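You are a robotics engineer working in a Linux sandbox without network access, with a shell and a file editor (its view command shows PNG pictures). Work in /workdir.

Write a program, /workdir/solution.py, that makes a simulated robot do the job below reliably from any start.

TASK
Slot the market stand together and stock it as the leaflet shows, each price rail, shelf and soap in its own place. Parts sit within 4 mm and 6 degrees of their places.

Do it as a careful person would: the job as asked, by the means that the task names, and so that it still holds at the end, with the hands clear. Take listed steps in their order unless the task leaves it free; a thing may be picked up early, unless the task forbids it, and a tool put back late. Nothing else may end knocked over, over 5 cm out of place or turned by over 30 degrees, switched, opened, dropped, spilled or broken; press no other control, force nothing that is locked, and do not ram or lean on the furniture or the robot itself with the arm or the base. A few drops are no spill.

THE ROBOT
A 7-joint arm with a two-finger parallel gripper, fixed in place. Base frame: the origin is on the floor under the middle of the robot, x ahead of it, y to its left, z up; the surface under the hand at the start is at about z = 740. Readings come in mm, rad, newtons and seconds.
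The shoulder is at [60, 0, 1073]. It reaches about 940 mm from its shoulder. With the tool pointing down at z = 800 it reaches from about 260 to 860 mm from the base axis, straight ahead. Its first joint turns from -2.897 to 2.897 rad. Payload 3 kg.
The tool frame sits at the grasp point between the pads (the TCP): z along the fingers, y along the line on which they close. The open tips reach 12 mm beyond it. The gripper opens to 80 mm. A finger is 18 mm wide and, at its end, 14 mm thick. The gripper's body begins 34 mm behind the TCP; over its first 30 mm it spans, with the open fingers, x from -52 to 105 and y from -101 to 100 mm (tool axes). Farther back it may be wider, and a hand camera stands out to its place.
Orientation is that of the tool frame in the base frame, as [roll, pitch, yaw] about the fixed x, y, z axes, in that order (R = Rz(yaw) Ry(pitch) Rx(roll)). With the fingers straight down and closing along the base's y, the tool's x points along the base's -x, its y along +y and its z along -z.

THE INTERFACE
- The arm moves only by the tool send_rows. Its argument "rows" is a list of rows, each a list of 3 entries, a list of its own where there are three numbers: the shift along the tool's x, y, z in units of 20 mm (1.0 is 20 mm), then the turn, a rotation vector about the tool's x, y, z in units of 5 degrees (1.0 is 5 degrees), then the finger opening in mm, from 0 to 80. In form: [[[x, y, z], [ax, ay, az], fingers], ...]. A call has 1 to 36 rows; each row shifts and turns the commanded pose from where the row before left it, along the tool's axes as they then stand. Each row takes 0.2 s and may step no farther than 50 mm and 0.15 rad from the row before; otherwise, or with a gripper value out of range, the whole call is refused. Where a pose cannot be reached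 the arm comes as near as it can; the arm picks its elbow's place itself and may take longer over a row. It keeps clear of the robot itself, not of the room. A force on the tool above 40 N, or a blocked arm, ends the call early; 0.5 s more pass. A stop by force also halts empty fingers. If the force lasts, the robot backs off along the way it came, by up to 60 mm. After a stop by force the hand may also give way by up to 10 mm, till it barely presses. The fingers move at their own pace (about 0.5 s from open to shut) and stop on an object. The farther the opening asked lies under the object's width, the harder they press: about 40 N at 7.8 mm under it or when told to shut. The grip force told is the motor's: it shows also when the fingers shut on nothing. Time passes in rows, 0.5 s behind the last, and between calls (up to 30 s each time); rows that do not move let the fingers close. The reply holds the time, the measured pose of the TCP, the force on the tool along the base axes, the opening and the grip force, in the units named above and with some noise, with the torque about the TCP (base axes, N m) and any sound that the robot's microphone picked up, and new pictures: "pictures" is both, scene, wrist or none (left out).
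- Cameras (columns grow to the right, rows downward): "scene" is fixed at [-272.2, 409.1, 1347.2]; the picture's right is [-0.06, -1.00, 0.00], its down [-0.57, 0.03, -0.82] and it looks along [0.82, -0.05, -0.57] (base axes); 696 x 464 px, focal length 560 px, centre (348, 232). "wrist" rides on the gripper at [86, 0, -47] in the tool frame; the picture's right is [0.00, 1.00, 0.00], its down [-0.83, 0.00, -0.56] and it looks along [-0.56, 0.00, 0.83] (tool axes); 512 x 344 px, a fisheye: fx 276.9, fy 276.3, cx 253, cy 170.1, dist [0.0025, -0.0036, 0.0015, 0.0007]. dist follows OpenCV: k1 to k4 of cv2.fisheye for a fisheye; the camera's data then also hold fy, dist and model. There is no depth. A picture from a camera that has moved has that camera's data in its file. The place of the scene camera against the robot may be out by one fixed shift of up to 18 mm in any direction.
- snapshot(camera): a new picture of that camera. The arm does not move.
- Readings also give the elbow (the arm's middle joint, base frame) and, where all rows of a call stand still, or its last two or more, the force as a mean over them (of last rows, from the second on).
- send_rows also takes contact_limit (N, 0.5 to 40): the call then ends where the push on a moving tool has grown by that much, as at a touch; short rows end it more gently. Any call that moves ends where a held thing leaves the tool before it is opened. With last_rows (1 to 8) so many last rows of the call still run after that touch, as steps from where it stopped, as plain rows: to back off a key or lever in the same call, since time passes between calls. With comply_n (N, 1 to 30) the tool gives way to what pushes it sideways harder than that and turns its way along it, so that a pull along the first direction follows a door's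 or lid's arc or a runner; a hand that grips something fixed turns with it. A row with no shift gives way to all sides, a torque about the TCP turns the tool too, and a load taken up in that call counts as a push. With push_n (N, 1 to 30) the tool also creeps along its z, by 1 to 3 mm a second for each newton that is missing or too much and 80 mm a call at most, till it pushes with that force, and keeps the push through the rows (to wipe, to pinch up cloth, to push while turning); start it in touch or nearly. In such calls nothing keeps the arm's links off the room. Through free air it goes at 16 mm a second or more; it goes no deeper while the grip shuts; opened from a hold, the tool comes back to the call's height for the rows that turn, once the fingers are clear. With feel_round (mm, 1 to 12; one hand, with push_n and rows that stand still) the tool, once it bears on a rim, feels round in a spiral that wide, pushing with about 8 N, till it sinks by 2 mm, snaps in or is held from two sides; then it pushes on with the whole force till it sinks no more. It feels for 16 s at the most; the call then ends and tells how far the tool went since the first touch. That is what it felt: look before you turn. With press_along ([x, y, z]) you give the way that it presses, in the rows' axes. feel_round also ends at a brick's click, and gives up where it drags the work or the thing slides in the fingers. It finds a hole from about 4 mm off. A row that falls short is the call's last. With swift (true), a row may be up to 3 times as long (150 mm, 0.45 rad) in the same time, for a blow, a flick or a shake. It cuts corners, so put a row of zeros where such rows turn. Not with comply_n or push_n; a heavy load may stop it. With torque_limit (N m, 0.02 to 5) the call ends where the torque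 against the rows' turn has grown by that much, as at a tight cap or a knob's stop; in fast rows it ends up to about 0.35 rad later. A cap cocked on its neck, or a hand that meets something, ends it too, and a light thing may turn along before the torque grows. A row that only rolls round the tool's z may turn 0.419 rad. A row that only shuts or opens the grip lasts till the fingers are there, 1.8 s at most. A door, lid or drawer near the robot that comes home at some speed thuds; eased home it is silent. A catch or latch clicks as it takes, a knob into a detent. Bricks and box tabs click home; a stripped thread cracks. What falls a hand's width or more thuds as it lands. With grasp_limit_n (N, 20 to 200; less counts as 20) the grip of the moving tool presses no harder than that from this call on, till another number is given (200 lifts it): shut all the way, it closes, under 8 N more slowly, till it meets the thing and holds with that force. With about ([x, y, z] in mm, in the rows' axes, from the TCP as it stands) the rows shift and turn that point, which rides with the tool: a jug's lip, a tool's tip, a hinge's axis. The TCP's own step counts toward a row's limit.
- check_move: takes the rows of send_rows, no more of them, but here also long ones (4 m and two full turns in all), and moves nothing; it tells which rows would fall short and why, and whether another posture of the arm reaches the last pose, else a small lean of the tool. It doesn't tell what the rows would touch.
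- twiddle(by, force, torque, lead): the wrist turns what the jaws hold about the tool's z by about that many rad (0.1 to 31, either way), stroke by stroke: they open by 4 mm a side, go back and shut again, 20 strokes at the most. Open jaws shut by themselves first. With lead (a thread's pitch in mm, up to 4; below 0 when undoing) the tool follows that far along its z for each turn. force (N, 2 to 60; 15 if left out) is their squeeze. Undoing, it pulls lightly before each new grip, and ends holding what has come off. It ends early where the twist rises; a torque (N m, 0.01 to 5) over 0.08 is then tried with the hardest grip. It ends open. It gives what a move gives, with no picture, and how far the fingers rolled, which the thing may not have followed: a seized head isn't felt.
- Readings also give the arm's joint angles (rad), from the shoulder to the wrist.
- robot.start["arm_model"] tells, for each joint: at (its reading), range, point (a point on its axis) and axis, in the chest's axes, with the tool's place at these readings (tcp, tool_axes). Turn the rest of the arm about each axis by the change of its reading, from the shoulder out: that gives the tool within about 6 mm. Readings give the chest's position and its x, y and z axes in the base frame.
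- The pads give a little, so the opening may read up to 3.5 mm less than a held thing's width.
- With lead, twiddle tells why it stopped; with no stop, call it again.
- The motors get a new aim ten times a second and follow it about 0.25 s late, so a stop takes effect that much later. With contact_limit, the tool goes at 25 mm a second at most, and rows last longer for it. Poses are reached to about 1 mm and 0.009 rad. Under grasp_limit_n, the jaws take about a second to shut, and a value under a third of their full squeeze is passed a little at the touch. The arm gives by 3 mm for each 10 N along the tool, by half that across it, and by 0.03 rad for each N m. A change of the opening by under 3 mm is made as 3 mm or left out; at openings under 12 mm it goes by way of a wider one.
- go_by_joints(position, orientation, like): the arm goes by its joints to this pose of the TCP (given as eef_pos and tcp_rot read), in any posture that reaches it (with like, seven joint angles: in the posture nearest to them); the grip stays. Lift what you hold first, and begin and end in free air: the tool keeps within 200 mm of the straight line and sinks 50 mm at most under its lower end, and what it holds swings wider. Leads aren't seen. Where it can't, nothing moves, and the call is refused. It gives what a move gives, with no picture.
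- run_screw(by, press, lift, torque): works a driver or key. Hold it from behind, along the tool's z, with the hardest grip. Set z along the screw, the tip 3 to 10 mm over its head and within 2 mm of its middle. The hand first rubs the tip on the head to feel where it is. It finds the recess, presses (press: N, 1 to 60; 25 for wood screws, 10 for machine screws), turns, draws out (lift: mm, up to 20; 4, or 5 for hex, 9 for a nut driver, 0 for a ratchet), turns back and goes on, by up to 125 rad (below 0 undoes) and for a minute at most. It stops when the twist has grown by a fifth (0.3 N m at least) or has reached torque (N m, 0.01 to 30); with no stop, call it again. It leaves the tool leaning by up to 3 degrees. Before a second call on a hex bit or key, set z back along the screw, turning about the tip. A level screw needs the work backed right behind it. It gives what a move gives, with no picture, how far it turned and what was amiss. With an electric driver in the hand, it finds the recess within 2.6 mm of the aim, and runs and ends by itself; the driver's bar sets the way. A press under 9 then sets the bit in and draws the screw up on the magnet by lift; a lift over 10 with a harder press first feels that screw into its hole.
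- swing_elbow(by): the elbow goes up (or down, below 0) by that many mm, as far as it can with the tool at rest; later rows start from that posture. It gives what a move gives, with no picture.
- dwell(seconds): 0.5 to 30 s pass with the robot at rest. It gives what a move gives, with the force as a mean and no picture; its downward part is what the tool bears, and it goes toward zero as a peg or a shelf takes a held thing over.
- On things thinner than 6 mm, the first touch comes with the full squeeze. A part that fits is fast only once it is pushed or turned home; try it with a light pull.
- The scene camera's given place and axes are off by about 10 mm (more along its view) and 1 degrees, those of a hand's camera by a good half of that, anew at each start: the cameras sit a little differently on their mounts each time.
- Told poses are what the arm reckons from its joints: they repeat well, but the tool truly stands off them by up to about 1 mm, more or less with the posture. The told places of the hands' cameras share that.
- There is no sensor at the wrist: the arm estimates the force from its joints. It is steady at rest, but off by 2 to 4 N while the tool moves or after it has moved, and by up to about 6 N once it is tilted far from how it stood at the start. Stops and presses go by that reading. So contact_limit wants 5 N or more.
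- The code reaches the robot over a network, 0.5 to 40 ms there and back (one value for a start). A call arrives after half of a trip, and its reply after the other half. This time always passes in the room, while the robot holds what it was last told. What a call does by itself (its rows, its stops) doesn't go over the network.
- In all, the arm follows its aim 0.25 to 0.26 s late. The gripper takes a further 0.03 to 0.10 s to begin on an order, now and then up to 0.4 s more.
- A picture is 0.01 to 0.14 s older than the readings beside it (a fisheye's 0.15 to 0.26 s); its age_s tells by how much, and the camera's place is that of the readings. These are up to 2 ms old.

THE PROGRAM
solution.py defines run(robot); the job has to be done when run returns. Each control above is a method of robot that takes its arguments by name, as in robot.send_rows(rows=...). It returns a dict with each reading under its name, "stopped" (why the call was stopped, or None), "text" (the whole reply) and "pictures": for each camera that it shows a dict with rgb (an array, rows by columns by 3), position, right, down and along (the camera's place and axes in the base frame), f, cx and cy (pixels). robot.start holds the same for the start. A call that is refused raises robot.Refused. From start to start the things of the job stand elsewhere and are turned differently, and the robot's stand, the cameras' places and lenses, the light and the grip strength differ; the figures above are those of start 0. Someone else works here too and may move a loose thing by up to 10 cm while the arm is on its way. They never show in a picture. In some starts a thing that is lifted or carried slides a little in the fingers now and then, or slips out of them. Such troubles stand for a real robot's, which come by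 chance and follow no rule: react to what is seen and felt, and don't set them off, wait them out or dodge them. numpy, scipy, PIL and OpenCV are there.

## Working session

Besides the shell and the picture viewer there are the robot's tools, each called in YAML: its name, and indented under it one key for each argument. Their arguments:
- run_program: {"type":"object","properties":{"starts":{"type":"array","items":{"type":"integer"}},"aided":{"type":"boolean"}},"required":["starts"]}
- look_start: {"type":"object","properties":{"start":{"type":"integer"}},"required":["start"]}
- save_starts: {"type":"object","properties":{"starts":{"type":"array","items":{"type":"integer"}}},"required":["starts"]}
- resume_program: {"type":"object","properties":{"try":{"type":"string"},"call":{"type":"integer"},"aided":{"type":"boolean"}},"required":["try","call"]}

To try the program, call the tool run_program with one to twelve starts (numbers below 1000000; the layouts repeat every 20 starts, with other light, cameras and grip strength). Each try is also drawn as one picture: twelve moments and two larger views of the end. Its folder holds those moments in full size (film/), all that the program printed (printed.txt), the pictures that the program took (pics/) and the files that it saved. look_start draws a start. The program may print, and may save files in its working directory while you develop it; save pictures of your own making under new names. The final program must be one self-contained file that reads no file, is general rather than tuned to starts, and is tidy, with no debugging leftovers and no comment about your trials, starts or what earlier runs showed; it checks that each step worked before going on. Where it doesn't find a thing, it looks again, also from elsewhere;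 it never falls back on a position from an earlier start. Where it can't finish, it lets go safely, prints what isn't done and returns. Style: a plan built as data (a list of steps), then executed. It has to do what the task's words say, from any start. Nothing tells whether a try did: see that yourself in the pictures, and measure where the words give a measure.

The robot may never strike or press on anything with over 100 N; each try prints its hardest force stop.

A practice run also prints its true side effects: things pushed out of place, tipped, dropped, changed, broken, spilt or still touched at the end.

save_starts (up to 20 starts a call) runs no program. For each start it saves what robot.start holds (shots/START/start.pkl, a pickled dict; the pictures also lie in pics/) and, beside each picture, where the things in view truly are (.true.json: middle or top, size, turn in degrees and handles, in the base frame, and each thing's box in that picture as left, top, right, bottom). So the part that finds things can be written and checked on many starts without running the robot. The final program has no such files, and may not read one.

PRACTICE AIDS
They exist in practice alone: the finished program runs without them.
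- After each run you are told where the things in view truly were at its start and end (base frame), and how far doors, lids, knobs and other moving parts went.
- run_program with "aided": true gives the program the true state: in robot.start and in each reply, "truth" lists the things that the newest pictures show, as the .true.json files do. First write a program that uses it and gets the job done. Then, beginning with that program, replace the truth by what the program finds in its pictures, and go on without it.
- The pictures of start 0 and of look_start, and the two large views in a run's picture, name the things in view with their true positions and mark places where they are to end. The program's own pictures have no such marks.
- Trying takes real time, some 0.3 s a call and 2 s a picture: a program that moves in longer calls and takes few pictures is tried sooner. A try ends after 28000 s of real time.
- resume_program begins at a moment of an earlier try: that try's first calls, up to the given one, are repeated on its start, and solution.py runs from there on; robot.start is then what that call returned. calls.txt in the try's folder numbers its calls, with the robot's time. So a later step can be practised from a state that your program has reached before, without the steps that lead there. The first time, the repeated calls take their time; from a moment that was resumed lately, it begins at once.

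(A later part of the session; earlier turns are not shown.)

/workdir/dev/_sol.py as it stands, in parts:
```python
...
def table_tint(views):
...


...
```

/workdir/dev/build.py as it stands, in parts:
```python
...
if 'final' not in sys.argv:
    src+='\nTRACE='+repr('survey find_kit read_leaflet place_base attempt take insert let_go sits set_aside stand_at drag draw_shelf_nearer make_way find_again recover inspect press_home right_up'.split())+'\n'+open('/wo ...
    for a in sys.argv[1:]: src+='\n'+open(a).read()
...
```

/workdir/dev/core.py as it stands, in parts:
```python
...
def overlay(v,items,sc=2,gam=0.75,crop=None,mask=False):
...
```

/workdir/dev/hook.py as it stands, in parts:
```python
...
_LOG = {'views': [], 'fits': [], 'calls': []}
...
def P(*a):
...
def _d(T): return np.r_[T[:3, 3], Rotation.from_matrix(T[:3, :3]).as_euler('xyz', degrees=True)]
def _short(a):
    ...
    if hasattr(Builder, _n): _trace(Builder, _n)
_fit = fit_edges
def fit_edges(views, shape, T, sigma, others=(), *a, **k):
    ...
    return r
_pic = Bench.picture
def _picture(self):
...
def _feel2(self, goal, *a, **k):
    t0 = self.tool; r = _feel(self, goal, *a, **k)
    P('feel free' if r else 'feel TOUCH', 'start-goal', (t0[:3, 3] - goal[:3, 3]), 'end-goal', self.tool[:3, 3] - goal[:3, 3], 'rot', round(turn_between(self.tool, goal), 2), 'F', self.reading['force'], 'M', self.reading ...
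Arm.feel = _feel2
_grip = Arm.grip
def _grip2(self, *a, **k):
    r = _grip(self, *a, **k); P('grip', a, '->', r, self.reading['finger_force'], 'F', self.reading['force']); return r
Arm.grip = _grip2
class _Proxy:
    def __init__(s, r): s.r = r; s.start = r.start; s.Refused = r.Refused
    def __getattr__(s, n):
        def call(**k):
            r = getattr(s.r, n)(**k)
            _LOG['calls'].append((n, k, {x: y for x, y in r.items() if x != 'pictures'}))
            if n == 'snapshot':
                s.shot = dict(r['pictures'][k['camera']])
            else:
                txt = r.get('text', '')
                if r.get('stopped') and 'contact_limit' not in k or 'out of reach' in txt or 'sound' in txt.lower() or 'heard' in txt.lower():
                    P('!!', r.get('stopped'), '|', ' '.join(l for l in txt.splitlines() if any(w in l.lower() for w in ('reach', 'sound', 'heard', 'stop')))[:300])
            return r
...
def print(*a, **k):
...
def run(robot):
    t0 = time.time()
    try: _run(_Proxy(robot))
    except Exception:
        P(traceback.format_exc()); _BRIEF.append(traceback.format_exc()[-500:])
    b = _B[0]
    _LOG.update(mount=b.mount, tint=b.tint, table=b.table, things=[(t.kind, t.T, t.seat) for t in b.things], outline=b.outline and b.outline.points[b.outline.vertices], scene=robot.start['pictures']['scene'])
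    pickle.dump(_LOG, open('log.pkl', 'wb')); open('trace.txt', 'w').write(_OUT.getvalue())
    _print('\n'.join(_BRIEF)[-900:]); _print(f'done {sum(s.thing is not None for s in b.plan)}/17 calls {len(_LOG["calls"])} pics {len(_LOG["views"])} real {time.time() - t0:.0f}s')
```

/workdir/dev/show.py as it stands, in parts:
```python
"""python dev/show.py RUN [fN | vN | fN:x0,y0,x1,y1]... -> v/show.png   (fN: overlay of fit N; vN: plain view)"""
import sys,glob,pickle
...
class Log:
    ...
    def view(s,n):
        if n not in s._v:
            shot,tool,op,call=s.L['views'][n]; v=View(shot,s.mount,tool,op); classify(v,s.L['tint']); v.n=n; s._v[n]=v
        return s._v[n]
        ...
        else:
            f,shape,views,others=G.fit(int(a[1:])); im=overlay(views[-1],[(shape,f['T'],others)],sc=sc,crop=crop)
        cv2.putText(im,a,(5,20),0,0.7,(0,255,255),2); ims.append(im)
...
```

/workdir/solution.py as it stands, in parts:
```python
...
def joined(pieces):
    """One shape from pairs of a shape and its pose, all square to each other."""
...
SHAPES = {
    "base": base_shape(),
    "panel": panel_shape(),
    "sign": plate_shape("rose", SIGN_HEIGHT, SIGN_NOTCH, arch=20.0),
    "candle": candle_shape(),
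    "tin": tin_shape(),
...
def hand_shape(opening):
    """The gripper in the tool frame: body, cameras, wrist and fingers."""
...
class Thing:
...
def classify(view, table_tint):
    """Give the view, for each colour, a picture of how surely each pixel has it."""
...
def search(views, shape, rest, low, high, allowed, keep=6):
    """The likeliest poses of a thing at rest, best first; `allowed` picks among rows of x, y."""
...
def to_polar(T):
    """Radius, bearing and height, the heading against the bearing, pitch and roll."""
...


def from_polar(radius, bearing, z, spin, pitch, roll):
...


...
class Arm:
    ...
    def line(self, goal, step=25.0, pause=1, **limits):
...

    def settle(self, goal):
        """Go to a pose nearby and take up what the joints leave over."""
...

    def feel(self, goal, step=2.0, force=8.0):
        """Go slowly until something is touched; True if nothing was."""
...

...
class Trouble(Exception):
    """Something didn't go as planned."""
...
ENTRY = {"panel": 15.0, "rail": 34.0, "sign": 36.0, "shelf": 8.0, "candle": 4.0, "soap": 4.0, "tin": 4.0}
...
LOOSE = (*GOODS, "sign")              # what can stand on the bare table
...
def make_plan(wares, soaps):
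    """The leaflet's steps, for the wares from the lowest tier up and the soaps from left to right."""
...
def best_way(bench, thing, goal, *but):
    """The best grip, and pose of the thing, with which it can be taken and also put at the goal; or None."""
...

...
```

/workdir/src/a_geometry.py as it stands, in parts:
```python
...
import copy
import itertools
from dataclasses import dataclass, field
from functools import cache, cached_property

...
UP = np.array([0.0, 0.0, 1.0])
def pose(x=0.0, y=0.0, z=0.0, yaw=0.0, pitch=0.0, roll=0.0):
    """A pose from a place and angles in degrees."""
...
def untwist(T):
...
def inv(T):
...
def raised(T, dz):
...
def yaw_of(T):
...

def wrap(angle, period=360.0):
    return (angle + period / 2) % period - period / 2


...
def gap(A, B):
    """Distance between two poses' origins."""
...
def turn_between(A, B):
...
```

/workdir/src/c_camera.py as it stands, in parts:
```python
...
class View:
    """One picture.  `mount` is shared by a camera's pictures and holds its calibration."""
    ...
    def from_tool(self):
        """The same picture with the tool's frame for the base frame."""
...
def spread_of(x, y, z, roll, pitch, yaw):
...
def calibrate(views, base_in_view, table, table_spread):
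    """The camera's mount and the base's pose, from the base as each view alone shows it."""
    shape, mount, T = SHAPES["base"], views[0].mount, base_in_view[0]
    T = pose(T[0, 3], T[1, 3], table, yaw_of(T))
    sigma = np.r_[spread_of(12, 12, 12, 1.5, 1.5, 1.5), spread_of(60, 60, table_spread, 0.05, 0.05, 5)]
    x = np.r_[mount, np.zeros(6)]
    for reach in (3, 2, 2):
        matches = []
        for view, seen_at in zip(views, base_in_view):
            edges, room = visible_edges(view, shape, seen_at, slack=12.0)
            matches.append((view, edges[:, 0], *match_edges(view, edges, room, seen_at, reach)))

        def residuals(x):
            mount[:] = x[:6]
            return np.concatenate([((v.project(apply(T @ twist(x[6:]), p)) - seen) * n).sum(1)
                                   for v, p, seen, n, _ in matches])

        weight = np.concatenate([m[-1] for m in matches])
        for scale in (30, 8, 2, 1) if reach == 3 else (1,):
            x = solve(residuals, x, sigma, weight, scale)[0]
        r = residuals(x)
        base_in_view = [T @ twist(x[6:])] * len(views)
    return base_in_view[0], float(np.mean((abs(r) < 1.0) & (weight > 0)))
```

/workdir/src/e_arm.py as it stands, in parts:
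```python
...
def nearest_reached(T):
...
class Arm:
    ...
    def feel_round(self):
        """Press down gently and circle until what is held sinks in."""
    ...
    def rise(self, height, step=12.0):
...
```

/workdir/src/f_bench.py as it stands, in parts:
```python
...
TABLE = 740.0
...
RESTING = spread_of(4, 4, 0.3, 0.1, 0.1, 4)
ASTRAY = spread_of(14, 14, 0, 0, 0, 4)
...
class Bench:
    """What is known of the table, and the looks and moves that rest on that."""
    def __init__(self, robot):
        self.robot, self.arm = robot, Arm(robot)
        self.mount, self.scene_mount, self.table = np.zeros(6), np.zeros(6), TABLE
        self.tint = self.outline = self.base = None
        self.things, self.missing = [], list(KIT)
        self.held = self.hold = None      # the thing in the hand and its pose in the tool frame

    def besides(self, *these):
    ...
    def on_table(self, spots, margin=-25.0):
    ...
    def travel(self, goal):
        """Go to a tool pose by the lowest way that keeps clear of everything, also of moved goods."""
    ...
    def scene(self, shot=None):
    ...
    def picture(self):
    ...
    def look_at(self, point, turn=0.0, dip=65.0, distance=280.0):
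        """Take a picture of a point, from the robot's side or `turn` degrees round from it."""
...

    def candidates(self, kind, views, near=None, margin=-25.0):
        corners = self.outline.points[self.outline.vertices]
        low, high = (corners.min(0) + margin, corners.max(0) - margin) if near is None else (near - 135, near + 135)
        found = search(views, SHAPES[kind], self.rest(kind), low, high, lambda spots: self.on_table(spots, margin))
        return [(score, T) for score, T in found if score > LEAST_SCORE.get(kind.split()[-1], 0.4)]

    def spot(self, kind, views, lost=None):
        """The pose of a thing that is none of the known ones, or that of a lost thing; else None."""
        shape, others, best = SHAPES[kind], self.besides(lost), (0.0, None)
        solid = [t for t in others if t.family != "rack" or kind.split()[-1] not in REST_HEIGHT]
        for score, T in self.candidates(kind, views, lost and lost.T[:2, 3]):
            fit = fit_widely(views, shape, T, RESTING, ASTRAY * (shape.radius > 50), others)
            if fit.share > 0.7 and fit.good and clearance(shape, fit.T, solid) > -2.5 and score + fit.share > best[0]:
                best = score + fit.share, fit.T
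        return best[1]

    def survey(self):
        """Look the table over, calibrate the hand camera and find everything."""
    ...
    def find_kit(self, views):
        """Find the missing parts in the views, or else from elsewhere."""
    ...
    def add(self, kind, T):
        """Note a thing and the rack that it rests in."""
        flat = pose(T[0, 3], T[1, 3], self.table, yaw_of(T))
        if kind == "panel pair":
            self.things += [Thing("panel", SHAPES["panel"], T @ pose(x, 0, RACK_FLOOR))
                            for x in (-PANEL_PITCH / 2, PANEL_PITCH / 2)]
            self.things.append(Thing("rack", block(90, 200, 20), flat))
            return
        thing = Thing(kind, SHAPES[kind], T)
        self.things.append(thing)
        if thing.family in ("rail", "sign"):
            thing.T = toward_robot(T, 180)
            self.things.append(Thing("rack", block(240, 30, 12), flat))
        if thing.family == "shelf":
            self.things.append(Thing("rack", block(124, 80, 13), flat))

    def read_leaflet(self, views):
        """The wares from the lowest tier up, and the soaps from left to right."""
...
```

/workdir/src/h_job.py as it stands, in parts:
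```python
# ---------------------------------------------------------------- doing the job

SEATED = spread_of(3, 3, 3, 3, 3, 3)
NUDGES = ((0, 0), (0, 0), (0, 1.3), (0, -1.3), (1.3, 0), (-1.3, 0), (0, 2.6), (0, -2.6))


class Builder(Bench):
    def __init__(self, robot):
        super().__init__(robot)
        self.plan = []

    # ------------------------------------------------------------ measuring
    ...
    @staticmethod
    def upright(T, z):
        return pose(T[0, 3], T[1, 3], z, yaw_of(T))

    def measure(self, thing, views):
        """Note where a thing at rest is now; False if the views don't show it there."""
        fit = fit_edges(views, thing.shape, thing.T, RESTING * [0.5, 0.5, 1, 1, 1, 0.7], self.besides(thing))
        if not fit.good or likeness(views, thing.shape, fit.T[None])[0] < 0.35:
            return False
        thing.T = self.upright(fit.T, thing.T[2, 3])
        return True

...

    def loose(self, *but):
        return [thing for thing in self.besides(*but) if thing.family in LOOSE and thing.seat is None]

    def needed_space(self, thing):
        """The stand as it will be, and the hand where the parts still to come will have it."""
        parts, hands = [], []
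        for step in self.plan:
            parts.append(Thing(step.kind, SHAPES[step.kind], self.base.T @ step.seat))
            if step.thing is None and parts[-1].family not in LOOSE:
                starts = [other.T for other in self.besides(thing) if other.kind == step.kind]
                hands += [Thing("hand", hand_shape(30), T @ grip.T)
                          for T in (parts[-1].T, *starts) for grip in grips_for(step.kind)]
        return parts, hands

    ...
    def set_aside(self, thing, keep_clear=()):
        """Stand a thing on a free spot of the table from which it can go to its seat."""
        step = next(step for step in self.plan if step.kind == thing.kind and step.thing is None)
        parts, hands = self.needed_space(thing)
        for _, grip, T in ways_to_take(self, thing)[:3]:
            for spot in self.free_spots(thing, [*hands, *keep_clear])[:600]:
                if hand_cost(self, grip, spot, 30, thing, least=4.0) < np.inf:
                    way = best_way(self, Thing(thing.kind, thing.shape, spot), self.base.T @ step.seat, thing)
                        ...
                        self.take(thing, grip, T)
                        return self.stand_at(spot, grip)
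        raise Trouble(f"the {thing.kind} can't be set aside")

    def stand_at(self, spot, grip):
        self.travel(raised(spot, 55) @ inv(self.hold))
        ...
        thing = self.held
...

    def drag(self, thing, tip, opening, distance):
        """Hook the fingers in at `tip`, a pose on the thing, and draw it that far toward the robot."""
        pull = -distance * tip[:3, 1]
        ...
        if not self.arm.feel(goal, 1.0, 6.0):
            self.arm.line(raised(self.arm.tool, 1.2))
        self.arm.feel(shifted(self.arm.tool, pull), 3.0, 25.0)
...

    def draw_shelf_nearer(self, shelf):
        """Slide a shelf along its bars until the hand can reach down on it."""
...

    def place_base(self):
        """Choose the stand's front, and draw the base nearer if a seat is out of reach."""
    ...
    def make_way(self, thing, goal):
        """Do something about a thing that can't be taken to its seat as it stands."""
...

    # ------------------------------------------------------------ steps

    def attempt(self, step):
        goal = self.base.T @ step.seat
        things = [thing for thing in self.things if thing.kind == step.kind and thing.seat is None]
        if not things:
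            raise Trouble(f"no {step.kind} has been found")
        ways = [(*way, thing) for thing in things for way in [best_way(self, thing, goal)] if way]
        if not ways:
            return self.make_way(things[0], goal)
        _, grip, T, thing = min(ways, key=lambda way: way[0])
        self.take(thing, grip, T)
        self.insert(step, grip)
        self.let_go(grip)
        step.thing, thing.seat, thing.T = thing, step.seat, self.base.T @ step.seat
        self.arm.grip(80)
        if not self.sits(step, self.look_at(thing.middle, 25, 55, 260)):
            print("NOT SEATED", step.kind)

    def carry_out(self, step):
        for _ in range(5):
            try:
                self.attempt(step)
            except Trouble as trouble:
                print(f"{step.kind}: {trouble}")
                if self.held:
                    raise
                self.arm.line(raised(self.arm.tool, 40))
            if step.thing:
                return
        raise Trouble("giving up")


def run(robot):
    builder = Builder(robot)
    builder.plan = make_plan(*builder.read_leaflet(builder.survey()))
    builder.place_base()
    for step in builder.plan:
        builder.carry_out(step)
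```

```bash
cd /workdir && python - <<'EOF'
old=open('/workdir/src/h_job.py').read()
way=old[old.index("    def loose(self"):old.index("    # ------------------------------------------------------------ steps")]
hand='''# ---------------------------------------------------------------- measuring, taking and putting

NUDGES = ((0, 0), (0, 0), (4, 0), (-4, 0))


class Handler(Bench):
    """Takes parts and puts them down, by eye and by feel."""

    def stand(self):
        return [thing for thing in self.besides() if thing.seat is not None]

    def loose(self, *but):
        return [thing for thing in self.besides(*but) if thing.family in LOOSE and thing.seat is None]

    def fit_stand(self, views, parts, sigma, span=np.zeros(6)):
        shape = joined([(part.shape, part.seat) for part in parts])
        held = [Thing("held", self.held.shape, views[-1].tool @ self.hold)] if self.held else []
        return fit_widely(views, shape, self.base.T, sigma, span, self.besides(*parts) + held)

    def move_stand(self, T):
        for part in self.stand():
            part.T = T @ part.seat

    def measure_stand(self, views):
        """Note where the stand is now; look for it if it has been moved."""
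        fit = self.fit_stand(views, self.stand(), RESTING * [0.6, 0.6, 1, 1, 1, 0.3])
        if fit.share < 0.75:
            fit = self.fit_stand(views, self.stand(), RESTING, ASTRAY)
        if not fit.good:
            views = [self.look_at(self.base.middle, turn, 60, 380) for turn in (-30, 30)]
            shape = joined([(part.shape, part.seat) for part in self.stand()])
            known, near = self.base.T, self.base.T[:2, 3]
            for _, T in search(views, shape, pose(z=self.table), near - 135, near + 135, self.on_table):
                self.move_stand(turned_like(T, known))
                fit = self.fit_stand(views, self.stand(), RESTING, ASTRAY)
                if fit.good:
                    break
            else:
                self.move_stand(known)
                raise Trouble("the stand can't be made out")
        self.move_stand(upright(fit.T, self.table))

    def measure(self, thing, views, span=ASTRAY):
        """Note where a thing at rest is now; False if the views don't show it there."""
        fit = fit_widely(views, thing.shape, thing.T, RESTING, span, self.besides(thing))
        if fit.good and fit.share > 0.7:
            thing.T = fit.T
            return True
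        return False

    def measure_hold(self, view, grip):
        """Note how the held part sits between the fingers, where it may have slid or swung."""
        closing = abs(grip.T[:3, 1]) > 0.7
        sigma = spread_of(*np.where(closing, 0.3, 1.5), *np.where(closing, 1.5, 0.2))
        if self.held.family == "shelf":
            sigma[3] = np.radians(1.0)
        hand = Thing("hand", hand_shape(round(view.opening)), np.eye(4))
        fit = fit_widely([view.from_tool(), self.scene().from_tool()], self.held.shape, self.hold, sigma,
                         spread_of(*12 * ~closing, *10 * closing), [hand], grip.T[:3, 3])
        if fit.good:
            self.hold = fit.T

    def find_again(self, thing):
        """Look for a thing round where it was last known; if it isn't there, note it as missing."""
        for turn, dip in ((0, 75), (60, 60), (-60, 60)):
            T = self.spot(thing.kind, [self.look_at(thing.middle, turn, dip, 330)], thing)
            if T is not None:
                thing.T = T if thing.family == "panel" else turned_like(T, thing.T)
                return
        self.things.remove(thing)
        self.missing.append(thing.kind)

    def take(self, thing, grip, T):
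        """Look at a thing from just above it, grip it and lift it."""
        thing.T, views = T, []
        for height, opening in ((85, 80), (32, grip.opening)):
            self.arm.grip(opening)
            self.travel(nearest_reached(raised(thing.T @ grip.T, height)))
            views.append(self.picture())
            if not self.measure(thing, views, ASTRAY * (len(views) == 1)):
                self.find_again(thing)
                raise Trouble(f"the {thing.kind} isn't where it was")
        goal = thing.T @ grip.T
        self.arm.line(raised(goal, 24))
        if not self.arm.feel(goal, 3.0) and gap(self.arm.tool, goal) > 2.5:
            raise Trouble(f"the fingers met something on their way to the {thing.kind}")
        self.arm.settle(goal)
        if not -4.5 < self.arm.grip(0, grip.force) - grip.width < 2.5:
            self.arm.grip(grip.opening)
            raise Trouble(f"the fingers missed the {thing.kind}")
        slide = (inv(goal) @ self.arm.tool)[:3, 3] * [1, 0, 1]
        self.held, self.hold, self.grasp = thing, inv(grip.T @ pose(*slide)), grip
        self.arm.least_opening = grip.width / 2
        if not self.arm.rise(30, 6.0):
            raise Trouble(f"the {thing.kind} didn't come up")

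    def lower(self, goal, entry):
        """Feel the held part down to the pose `goal`, from `entry` above it; True once it is there."""
        tool = goal @ inv(self.hold)
        if gap(self.arm.tool, tool) > entry + 20:
            self.travel(raised(tool, entry + 8))
        self.arm.settle(raised(tool, entry + 2))
        self.arm.feel(raised(tool, -4), 1.5)
        if self.arm.tool[2, 3] - tool[2, 3] > 1.8:
            self.arm.feel_round()
        return self.arm.tool[2, 3] - tool[2, 3] < max(2.8, min(entry / 3, 6.0))

    def let_go(self):
        self.arm.rise(0.7)
        thing, self.held = self.held, None
        thing.T = self.arm.tool @ self.hold
        self.arm.grip(self.grasp.opening)
        self.arm.rise(35)

    def insert(self, step):
        """Bring the held part over its seat, measure both, and feel it home."""
        entry = ENTRY[self.held.family]
        guides = [part for part in self.stand() if part.kind in step.guides]
        for height, nudge in [(50, None), *((8, nudge) for nudge in NUDGES)]:
            self.travel(nearest_reached(raised(self.base.T @ step.seat, entry + height) @ inv(self.hold)))
            view = self.picture()
            self.measure_hold(view, self.grasp)
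            self.measure_stand([view])
            if nudge:
                fit = self.fit_stand([view], guides, spread_of(1, 1, 0.3, 0.1, 0.1, 0.3))
                goal = (fit.T if fit.good else self.base.T) @ step.seat
                if self.lower(goal @ pose(*nudge), entry):
                    return self.let_go()
                self.arm.rise(entry + 8 - (self.arm.tool @ self.hold - goal)[2, 3], 6.0)
        raise Trouble(f"the {step.kind} doesn't go in")

    def set_down(self, spot):
        """Stand the held part on the table or in its rack."""
        thing = self.held
        self.travel(nearest_reached(raised(spot, 60) @ inv(self.hold)))
        self.measure_hold(self.picture(), self.grasp)
        self.lower(spot, 4.0 if spot[2, 3] < self.table + 2 else 18.0)
        self.let_go()
        thing.T = upright(thing.T, spot[2, 3])

    def sits(self, thing, views):
        """Whether the views show a part in its seat; if not, note where they show it."""
        fit = fit_widely(views, thing.shape, thing.T, spread_of(3, 3, 3, 3, 3, 3), np.zeros(6), self.besides(thing))
        off = untwist(inv(thing.T) @ fit.T) * [1, 1, 1, 1, 1, not thing.shape.round]
        if fit.good and np.linalg.norm(off[:3]) < 3 and np.linalg.norm(off[3:]) < np.radians(4.5):
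            return True
        thing.T, thing.seat = fit.T, None
        return False

    def drag(self, thing, tip, opening, distance):
'''
a=way.index('        """Hook the fingers in'); b=way.index("    def draw_shelf_nearer")
hand+=way[a:b].rstrip()+"\n\n\n"
hand=hand.replace("self.arm.line(raised(self.arm.tool, 1.2))","self.arm.rise(1.2)")
open('/workdir/src/h_hand.py','w').write(hand)
job='''# ---------------------------------------------------------------- doing the job


class Builder(Handler):
    """Carries out the plan, and makes way where a part can't go to its seat as things stand."""

    def __init__(self, robot):
        super().__init__(robot)
        self.plan = []

'''
job+=way[way.index("    def needed_space"):way.index("    def stand_at")].replace("return self.stand_at(spot, grip)","return self.set_down(spot)")
job+=way[way.index("    def draw_shelf_nearer"):]
job+='''    def attempt(self, step):
        """Put a step's part in its seat, or do the next thing that this needs."""
        if step.kind in self.missing:
            self.find_kit([])
        goal = self.base.T @ step.seat
        things = [thing for thing in self.things if thing.kind == step.kind and thing.seat is None]
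        if not things:
            raise Trouble(f"no {step.kind} is to be seen")
        ways = [(*way, thing) for thing in things for way in [best_way(self, thing, goal)] if way]
        if not ways:
            return self.make_way(things[0], goal)
        _, grip, T, thing = min(ways, key=lambda way: way[0])
        self.take(thing, grip, T)
        self.insert(step)
        step.thing, thing.seat, thing.T = thing, step.seat, self.base.T @ step.seat
        self.arm.grip(80)
        self.check([step], [self.look_at(thing.middle, 25, 55, 260)])

    def check(self, steps, views):
        """Take back the steps whose parts the views don't show in their seats."""
        self.measure_stand(views)
        for step in steps:
            if not self.sits(step.thing, views):
                print(f"The {step.kind} doesn't sit right.")
                step.thing = None

    def recover(self):
        """Get the hand free after trouble, and see where its part has gone."""
        thing = self.held
        if thing and not self.arm.empty:
            self.arm.rise(20, 6.0)
            self.set_down(thing.T)
        elif thing:
            self.held, thing.T = None, upright(self.arm.tool @ self.hold, self.table)
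            self.arm.grip(self.grasp.opening)
            self.arm.rise(40)
            self.arm.grip(80)
            self.find_again(thing)
        else:
            self.arm.rise(40)

    def carry_out(self):
        """Do the first step that isn't done, until all are and a last look confirms it."""
        troubled, tries = False, {step: 0 for step in self.plan}
        while troubled or any(step.thing is None for step in self.plan):
            step = next((step for step in self.plan if step.thing is None), self.plan[-1])
            tries[step] += 1
            if tries[step] > 14:
                raise Trouble(f"the {step.kind} can't be put in place")
            try:
                if troubled:
                    self.recover()
                    troubled = False
                else:
                    self.attempt(step)
                if all(step.thing for step in self.plan):
                    self.check(self.plan, [self.look_at(self.base.middle + 90 * UP, turn, 55, 330) for turn in (-25, 25)])
            except Trouble as trouble:
                print(f"{step.kind}: {trouble}")
                troubled = True

    def withdraw(self):
        """Set down what is still held, and take the hand clear."""
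        if self.held and not self.arm.empty:
            self.arm.feel(raised(self.arm.tool, self.table - self.arm.tool[2, 3]), 4.0, 6.0)
        self.held = None
        self.arm.grip(min(80.0, self.arm.reading["opening"] + 12))
        self.arm.rise(60)
        self.travel(from_polar(450, to_polar(self.arm.tool)[1], TABLE + 380, 0, 0, 0))


def run(robot):
    builder = Builder(robot)
    try:
        builder.plan = make_plan(*builder.read_leaflet(builder.survey()))
        builder.place_base()
        builder.carry_out()
    except Trouble as trouble:
        print(f"Giving up: {trouble}")
    with suppress(Trouble):
        builder.withdraw()
    undone = [f"{step.kind} ({step.place})" for step in builder.plan if step.thing is None]
    if builder.plan and not undone:
        print("The stand is built and stocked.")
    else:
        print("Not done:", ", ".join(undone) or "the whole stand")
'''
open('/workdir/src/i_job.py','w').write(job)
import os; os.remove('/workdir/src/h_job.py')
p='/workdir/src/a_geometry.py'; s=open(p).read()
s=s.replace("import itertools\n","import itertools\nfrom contextlib import suppress\n")
s=s.replace('''def wrap(''','''def upright(T, z):
    return pose(T[0, 3], T[1, 3], z, yaw_of(T))


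def turned_like(T, like):
    """T or T turned half round, whichever is nearer to `like`."""
    return T @ pose(yaw=180 * round(wrap(yaw_of(like) - yaw_of(T)) / 180))


def wrap(''')
open(p,'w').write(s)
p='/workdir/src/f_bench.py'; s=open(p).read()
s=s.replace("        self.held = self.hold = None      # the thing in the hand and its pose in the tool frame","        self.held = self.hold = self.grasp = None     # the thing in the hand, its pose in the tool frame, the grip")
s=s.replace('''    def candidates(self, kind, views, near=None, margin=-25.0):
        corners = self.outline.points[self.outline.vertices]
        low, high = (corners.min(0) + margin, corners.max(0) - margin) if near is None else (near - 135, near + 135)
        found = search(views, SHAPES[kind], self.rest(kind), low, high, lambda spots: self.on_table(spots, margin))
''','''    def candidates(self, kind, views, lost=None, margin=-25.0):
        corners = self.outline.points[self.outline.vertices]
        rest, low, high = self.rest(kind), corners.min(0) + margin, corners.max(0) - margin
        if lost:
            rest, low, high = pose(z=lost.T[2, 3]), lost.T[:2, 3] - 135, lost.T[:2, 3] + 135
        found = search(views, SHAPES[kind], rest, low, high, lambda spots: self.on_table(spots, margin))
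''').replace("self.candidates(kind, views, lost and lost.T[:2, 3])","self.candidates(kind, views, lost)")
s=s.replace("        flat = pose(T[0, 3], T[1, 3], self.table, yaw_of(T))","        flat = upright(T, self.table)")
open(p,'w').write(s)
p='/workdir/src/c_camera.py'; s=open(p).read()
s=s.replace("    T = pose(T[0, 3], T[1, 3], table, yaw_of(T))\n","    T = upright(T, table)\n")
open(p,'w').write(s)
# hook
p='/workdir/dev/hook.py'; s=open(p).read()
a=s.index("_fit = fit_edges"); b=s.index("_pic = Bench.picture")
s=s[:a]+'''_fit = fit_widely
def fit_widely(views, shape, T, sigma, span, others=(), about=None):
    r = _fit(views, shape, T, sigma, span, others, about)
    if _B[0].plan or len(shape.boxes) == 1 and not shape.paint:
        name = next((n for n, s in SHAPES.items() if s is shape), 'stand')
        hand = np.allclose(views[0].tool, np.eye(4))
        piv = shape.middle * [1, 1, 0] if about is None else about; D = pose(*-piv) @ inv(T) @ r.T @ pose(*piv)
        P(f'fit#{len(_LOG["fits"])}', name, 'HELD' if hand else '', _short(views), f'share {r.share:.2f} n {r.count} moved', _d(D).round(1))
        _LOG['fits'].append(dict(name=name, views=[v.n for v in views], hand=hand, T0=T, T=r.T, sigma=sigma, span=span, k=dict(about=about), share=r.share, D=_d(D),
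                                 shape=(shape.boxes, shape.edges.astype(np.float32)) if name == 'stand' else None, others=[(o.kind, o.T.copy(), o.shape.boxes) for o in others]))
    return r
_scene = Bench.scene
def _scene2(self, shot=None):
    v = _scene(self, shot); v.n = len(_LOG['views']); _LOG['views'].append((shot or self.robot.shot, v.tool, v.opening, len(_LOG['calls']))); return v
Bench.scene = _scene2
_round = Arm.feel_round
def _round2(self):
    t0 = self.tool; s0 = self.reading['time_s']; _round(self)
    P('ROUND', (self.tool - t0)[:3, 3].round(1), 'rot', round(turn_between(self.tool, t0), 1), f"{self.reading['time_s'] - s0:.0f}s", str(self.reading['stopped'])[17:70])
Arm.feel_round = _round2
'''+s[b:]
s=s.replace("'start-goal', (t0[:3, 3] - goal[:3, 3]), 'end-goal', self.tool[:3, 3] - goal[:3, 3], 'rot', round(turn_between(self.tool, goal), 2), 'F', self.reading['force'], 'M', self.reading['torque'])","'end-goal', (self.tool[:3, 3] - goal[:3, 3]).round(1), 'F', self.reading['force'])")
s=s.replace("    r = _grip(self, *a, **k); P('grip', a, '->', r, self.reading['finger_force'], 'F', self.reading['force']); return r","    r = _grip(self, *a, **k)\n    if a[0] == 0: P('grip', a, '->', r, self.reading['finger_force'], 'F', self.reading['force'])\n    return r")
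s=s.replace("if r.get('stopped') and 'contact_limit' not in k or","if r.get('stopped') and 'contact_limit' not in k and 'feel_round' not in k or")
s=s.replace("_LOG.update(mount=b.mount,","_LOG.update(scene_mount=b.scene_mount, mount=b.mount,")
open(p,'w').write(s)
p='/workdir/dev/show.py'; s=open(p).read()
s=s.replace("v=View(shot,s.mount,tool,op); classify(v,s.L['tint']);","w=shot.get('model')=='fisheye'; v=View(shot,s.mount if w else s.L['scene_mount'],tool,op); classify(v,s.L['tint'] if w else table_tint([v]));")
s=s.replace("""f,shape,views,others=G.fit(int(a[1:])); im=overlay(views[-1],[(shape,f['T'],others)],sc=sc,crop=crop)""","""f,shape,views,others=G.fit(int(a[1:])); im=overlay(views[0 if a[0]=='f' else -1],[(shape,f['T'],others)],sc=sc,crop=crop)""").replace("(fN: overlay","(fN/gN: first/last view's overlay")
open(p,'w').write(s)
p='/workdir/dev/build.py'; s=open(p).read()
s=s.replace("let_go sits set_aside stand_at","sits lower set_aside set_down")
open(p,'w').write(s)
EOF
python dev/build.py && python -m pyflakes solution.py 2>&1 | head
```

```text
1733 lines
python3.13: No module named pyflakes
```

run_program:
  starts: [5,0,12]

```text
start 5: the program ran to its end; ended at 1151 s after 778 calls; force stops 0; side effects: none; picture: runs/010_start5/film.png
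truly, at the start (base frame, mm): stand base middle [533.0, 413.0, 750.0], turned -46.0 degrees; stepped side panel middle [705.0, 282.0, 839.0], turned -47.0 degrees; stepped side panel middle [740.0, 244.0, 839.0], turned -47.0 degrees; price rail middle [611.0, 79.0, 761.0], turned -53.0 degrees; price rail middle [638.0, 99.0, 761.0], turned -53.0 degrees; price rail middle [585.0, 59.0, 761.0], turned -53.0 degrees; arched sign middle [664.0, 119.0, 784.0], turned -53.0 degrees; tin shelf middle [335.0, 615.0, 758.0], turned -44.0 degrees; soap shelf middle [390.0, 673.0, 758.0], turned -44.0 degrees; candle shelf middle [280.0, 557.0, 758.0], turned -44.0 degrees; balm tin middle [140.0, 558.0, 751.0], turned -47.0 degrees; guest soap middle [182.0, 525.0, 763.0], turned 138.0 degrees; balm tin middle [187.0, 424.0, 751.0], turned -25.0 degrees; guest soap middle [294.0, 453.0, 763.0], turned 163.0 degrees; balm tin middle [138.0, 473.0, 751.0], turned -26.0 degrees; guest soap middle [268.0, 360.0, 763.0], turned 3.0 degrees
truly, at the end (base frame, mm): stand base middle [527.0, 412.0, 750.0], turned -49.0 degrees; stepped side panel middle [464.0, 485.0, 840.0], turned -49.0 degrees; stepped side panel middle [591.0, 340.0, 840.0], turned -49.0 degrees; price rail middle [466.0, 359.0, 779.0], turned -49.0 degrees; price rail middle [505.0, 393.0, 819.0], turned -49.0 degrees; price rail middle [545.0, 427.0, 859.0], turned -49.0 degrees; arched sign middle [832.0, 102.0, 749.0], turned -121.0 degrees; tin shelf middle [478.0, 370.0, 800.0], turned -49.0 degrees; soap shelf middle [518.0, 404.0, 840.0], turned -49.0 degrees; candle shelf middle [557.0, 438.0, 880.0], turned -49.0 degrees; balm tin middle [140.0, 558.0, 751.0], turned -47.0 degrees; guest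 soap middle [182.0, 525.0, 763.0], turned 138.0 degrees; balm tin middle [187.0, 424.0, 751.0], turned -25.0 degrees; guest soap middle [294.0, 453.0, 763.0], turned 163.0 degrees; balm tin middle [138.0, 473.0, 751.0], turned -26.0 degrees; guest soap middle [268.0, 360.0, 763.0], turned 3.0 degrees
[310] The tin shelf doesn't sit right.
[431] The candle shelf doesn't sit right.
[472] The candle shelf doesn't sit right.
[514] The candle shelf doesn't sit right.
[555] The candle shelf doesn't sit right.
[616] sign: it has slipped out of the fingers
[653] sign: the sign isn't where it was
[677] sign: the sign isn't where it was
[701] sign: the sign isn't where it was
[725] sign: the sign isn't where it was
[749] sign: the sign isn't where it was
[773] sign: the sign isn't where it was
[774] Giving up: the sign can't be put in place
[778] Not done: sign (posts), candle (pocket 1 of the top shelf), candle (pocket 2 of the top shelf), green soap (pocket 1 of the middle shelf), pink soap (pocket 2 of the middle shelf), blue soap (pocket 3 of the middle shelf), tin (pocket 1 of the lowest shelf), tin (pocket 2 of the lowest shelf), tin (pocket 3 of the lowest shelf)
done 8/17 calls 778 pics 150 real 1266s

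start 0: the program ran to its end; ended at 263 s after 155 calls; force stops 0; side effects: none; picture: runs/010_start0/film.png
truly, at the start (base frame, mm): stand base middle [605.0, 392.0, 750.0], turned -45.0 degrees; stepped side panel middle [782.0, 270.0, 839.0], turned -61.0 degrees; stepped side panel middle [808.0, 224.0, 839.0], turned -61.0 degrees; price rail middle [676.0, 65.0, 761.0], turned -51.0 degrees; price rail middle [701.0, 86.0, 761.0], turned -51.0 degrees; price rail middle [650.0, 44.0, 761.0], turned -51.0 degrees; arched sign middle [727.0, 107.0, 784.0], turned -51.0 degrees; tin shelf middle [412.0, 606.0, 758.0], turned -40.0 degrees; soap shelf middle [463.0, 668.0, 758.0], turned -40.0 degrees; candle shelf middle [361.0, 545.0, 758.0], turned -40.0 degrees; balm tin middle [222.0, 569.0, 751.0], turned -122.0 degrees; guest soap middle [513.0, 241.0, 763.0], turned 46.0 degrees; balm tin middle [288.0, 470.0, 751.0], turned -145.0 degrees; guest soap middle [321.0, 410.0, 763.0], turned -113.0 degrees; balm tin middle [402.0, 388.0, 751.0], turned 75.0 degrees; guest soap middle [437.0, 275.0, 763.0], turned 119.0 degrees
truly, at the end (base frame, mm): stand base middle [605.0, 393.0, 750.0], turned -45.0 degrees; stepped side panel middle [537.0, 461.0, 840.0], turned -45.0 degrees; stepped side panel middle [673.0, 325.0, 840.0], turned -45.0 degrees; price rail middle [676.0, 65.0, 761.0], turned -51.0 degrees; price rail middle [701.0, 86.0, 761.0], turned -51.0 degrees; price rail middle [650.0, 44.0, 761.0], turned -51.0 degrees; arched sign middle [727.0, 107.0, 784.0], turned -51.0 degrees; tin shelf middle [412.0, 606.0, 758.0], turned -40.0 degrees; soap shelf middle [463.0, 668.0, 758.0], turned -40.0 degrees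; candle shelf middle [361.0, 545.0, 758.0], turned -40.0 degrees; balm tin middle [222.0, 569.0, 751.0], turned -122.0 degrees; guest soap middle [513.0, 241.0, 763.0], turned 46.0 degrees; balm tin middle [288.0, 470.0, 751.0], turned -145.0 degrees; guest soap middle [321.0, 410.0, 763.0], turned -113.0 degrees; balm tin middle [402.0, 388.0, 751.0], turned 75.0 degrees; guest soap middle [437.0, 275.0, 763.0], turned 119.0 degrees
[144] tin rail: the sign can't be set aside
[145] tin rail: the sign can't be set aside
[146] tin rail: the sign can't be set aside
[147] tin rail: the sign can't be set aside
[148] tin rail: the sign can't be set aside
[149] tin rail: the sign can't be set aside
[150] tin rail: the sign can't be set aside
[151] Giving up: the tin rail can't be put in place
[155] Not done: tin rail (lowest slots), soap rail (middle slots), candle rail (top slots), tin shelf (lowest tabs), soap shelf (middle tabs), candle shelf (top tabs), sign (posts), candle (pocket 1 of the top shelf), candle (pocket 2 of the top shelf), green soap (pocket 1 of the middle shelf), pink soap (pocket 2 of the middle shelf), blue soap (pocket 3 of the middle shelf), tin (pocket 1 of the lowest shelf), tin (pocket 2 of the lowest shelf), tin (pocket 3 of the lowest shelf)
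done 2/17 calls 155 pics 33 real 382s

start 12: the program ran to its end; ended at 53 s after 28 calls; force stops 0; side effects: none; picture: runs/010_start12/film.png
truly, at the start (base frame, mm): stand base middle [539.0, 379.0, 750.0], turned -39.0 degrees; stepped side panel middle [672.0, 213.0, 839.0], turned -43.0 degrees; stepped side panel middle [711.0, 177.0, 839.0], turned -43.0 degrees; price rail middle [578.0, 15.0, 761.0], turned -43.0 degrees; price rail middle [600.0, 39.0, 761.0], turned -43.0 degrees; price rail middle [555.0, -9.0, 761.0], turned -43.0 degrees; arched sign middle [623.0, 63.0, 784.0], turned -43.0 degrees; tin shelf middle [279.0, 527.0, 758.0], turned -44.0 degrees; soap shelf middle [335.0, 584.0, 758.0], turned -44.0 degrees; candle shelf middle [224.0, 469.0, 758.0], turned -44.0 degrees; balm tin middle [93.0, 482.0, 751.0], turned -152.0 degrees; guest soap middle [379.0, 255.0, 763.0], turned -39.0 degrees; balm tin middle [212.0, 355.0, 751.0], turned -72.0 degrees; guest soap middle [358.0, 336.0, 763.0], turned -97.0 degrees; balm tin middle [280.0, 254.0, 751.0], turned 104.0 degrees; guest soap middle [514.0, 205.0, 763.0], turned -45.0 degrees
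truly, at the end (base frame, mm): stand base middle [539.0, 379.0, 750.0], turned -39.0 degrees; stepped side panel middle [672.0, 213.0, 839.0], turned -43.0 degrees; stepped side panel middle [711.0, 177.0, 839.0], turned -43.0 degrees; price rail middle [578.0, 15.0, 761.0], turned -43.0 degrees; price rail middle [600.0, 39.0, 761.0], turned -43.0 degrees; price rail middle [555.0, -9.0, 761.0], turned -43.0 degrees; arched sign middle [623.0, 63.0, 784.0], turned -43.0 degrees; tin shelf middle [279.0, 527.0, 758.0], turned -44.0 degrees; soap shelf middle [335.0, 584.0, 758.0], turned -44.0 degrees; candle shelf middle [224.0, 469.0, 758.0], turned -44.0 degrees; balm tin middle [93.0, 482.0, 751.0], turned -152.0 degrees; guest soap middle [379.0, 255.0, 763.0], turned -39.0 degrees; balm tin middle [212.0, 355.0, 751.0], turned -72.0 degrees; guest soap middle [358.0, 336.0, 763.0], turned -97.0 degrees; balm tin middle [280.0, 254.0, 751.0], turned 104.0 degrees; guest soap middle [514.0, 205.0, 763.0], turned -45.0 degrees
[24] Giving up: the base is nowhere to be seen
[28] Not done: the whole stand
done 0/17 calls 28 pics 8 real 47s
```

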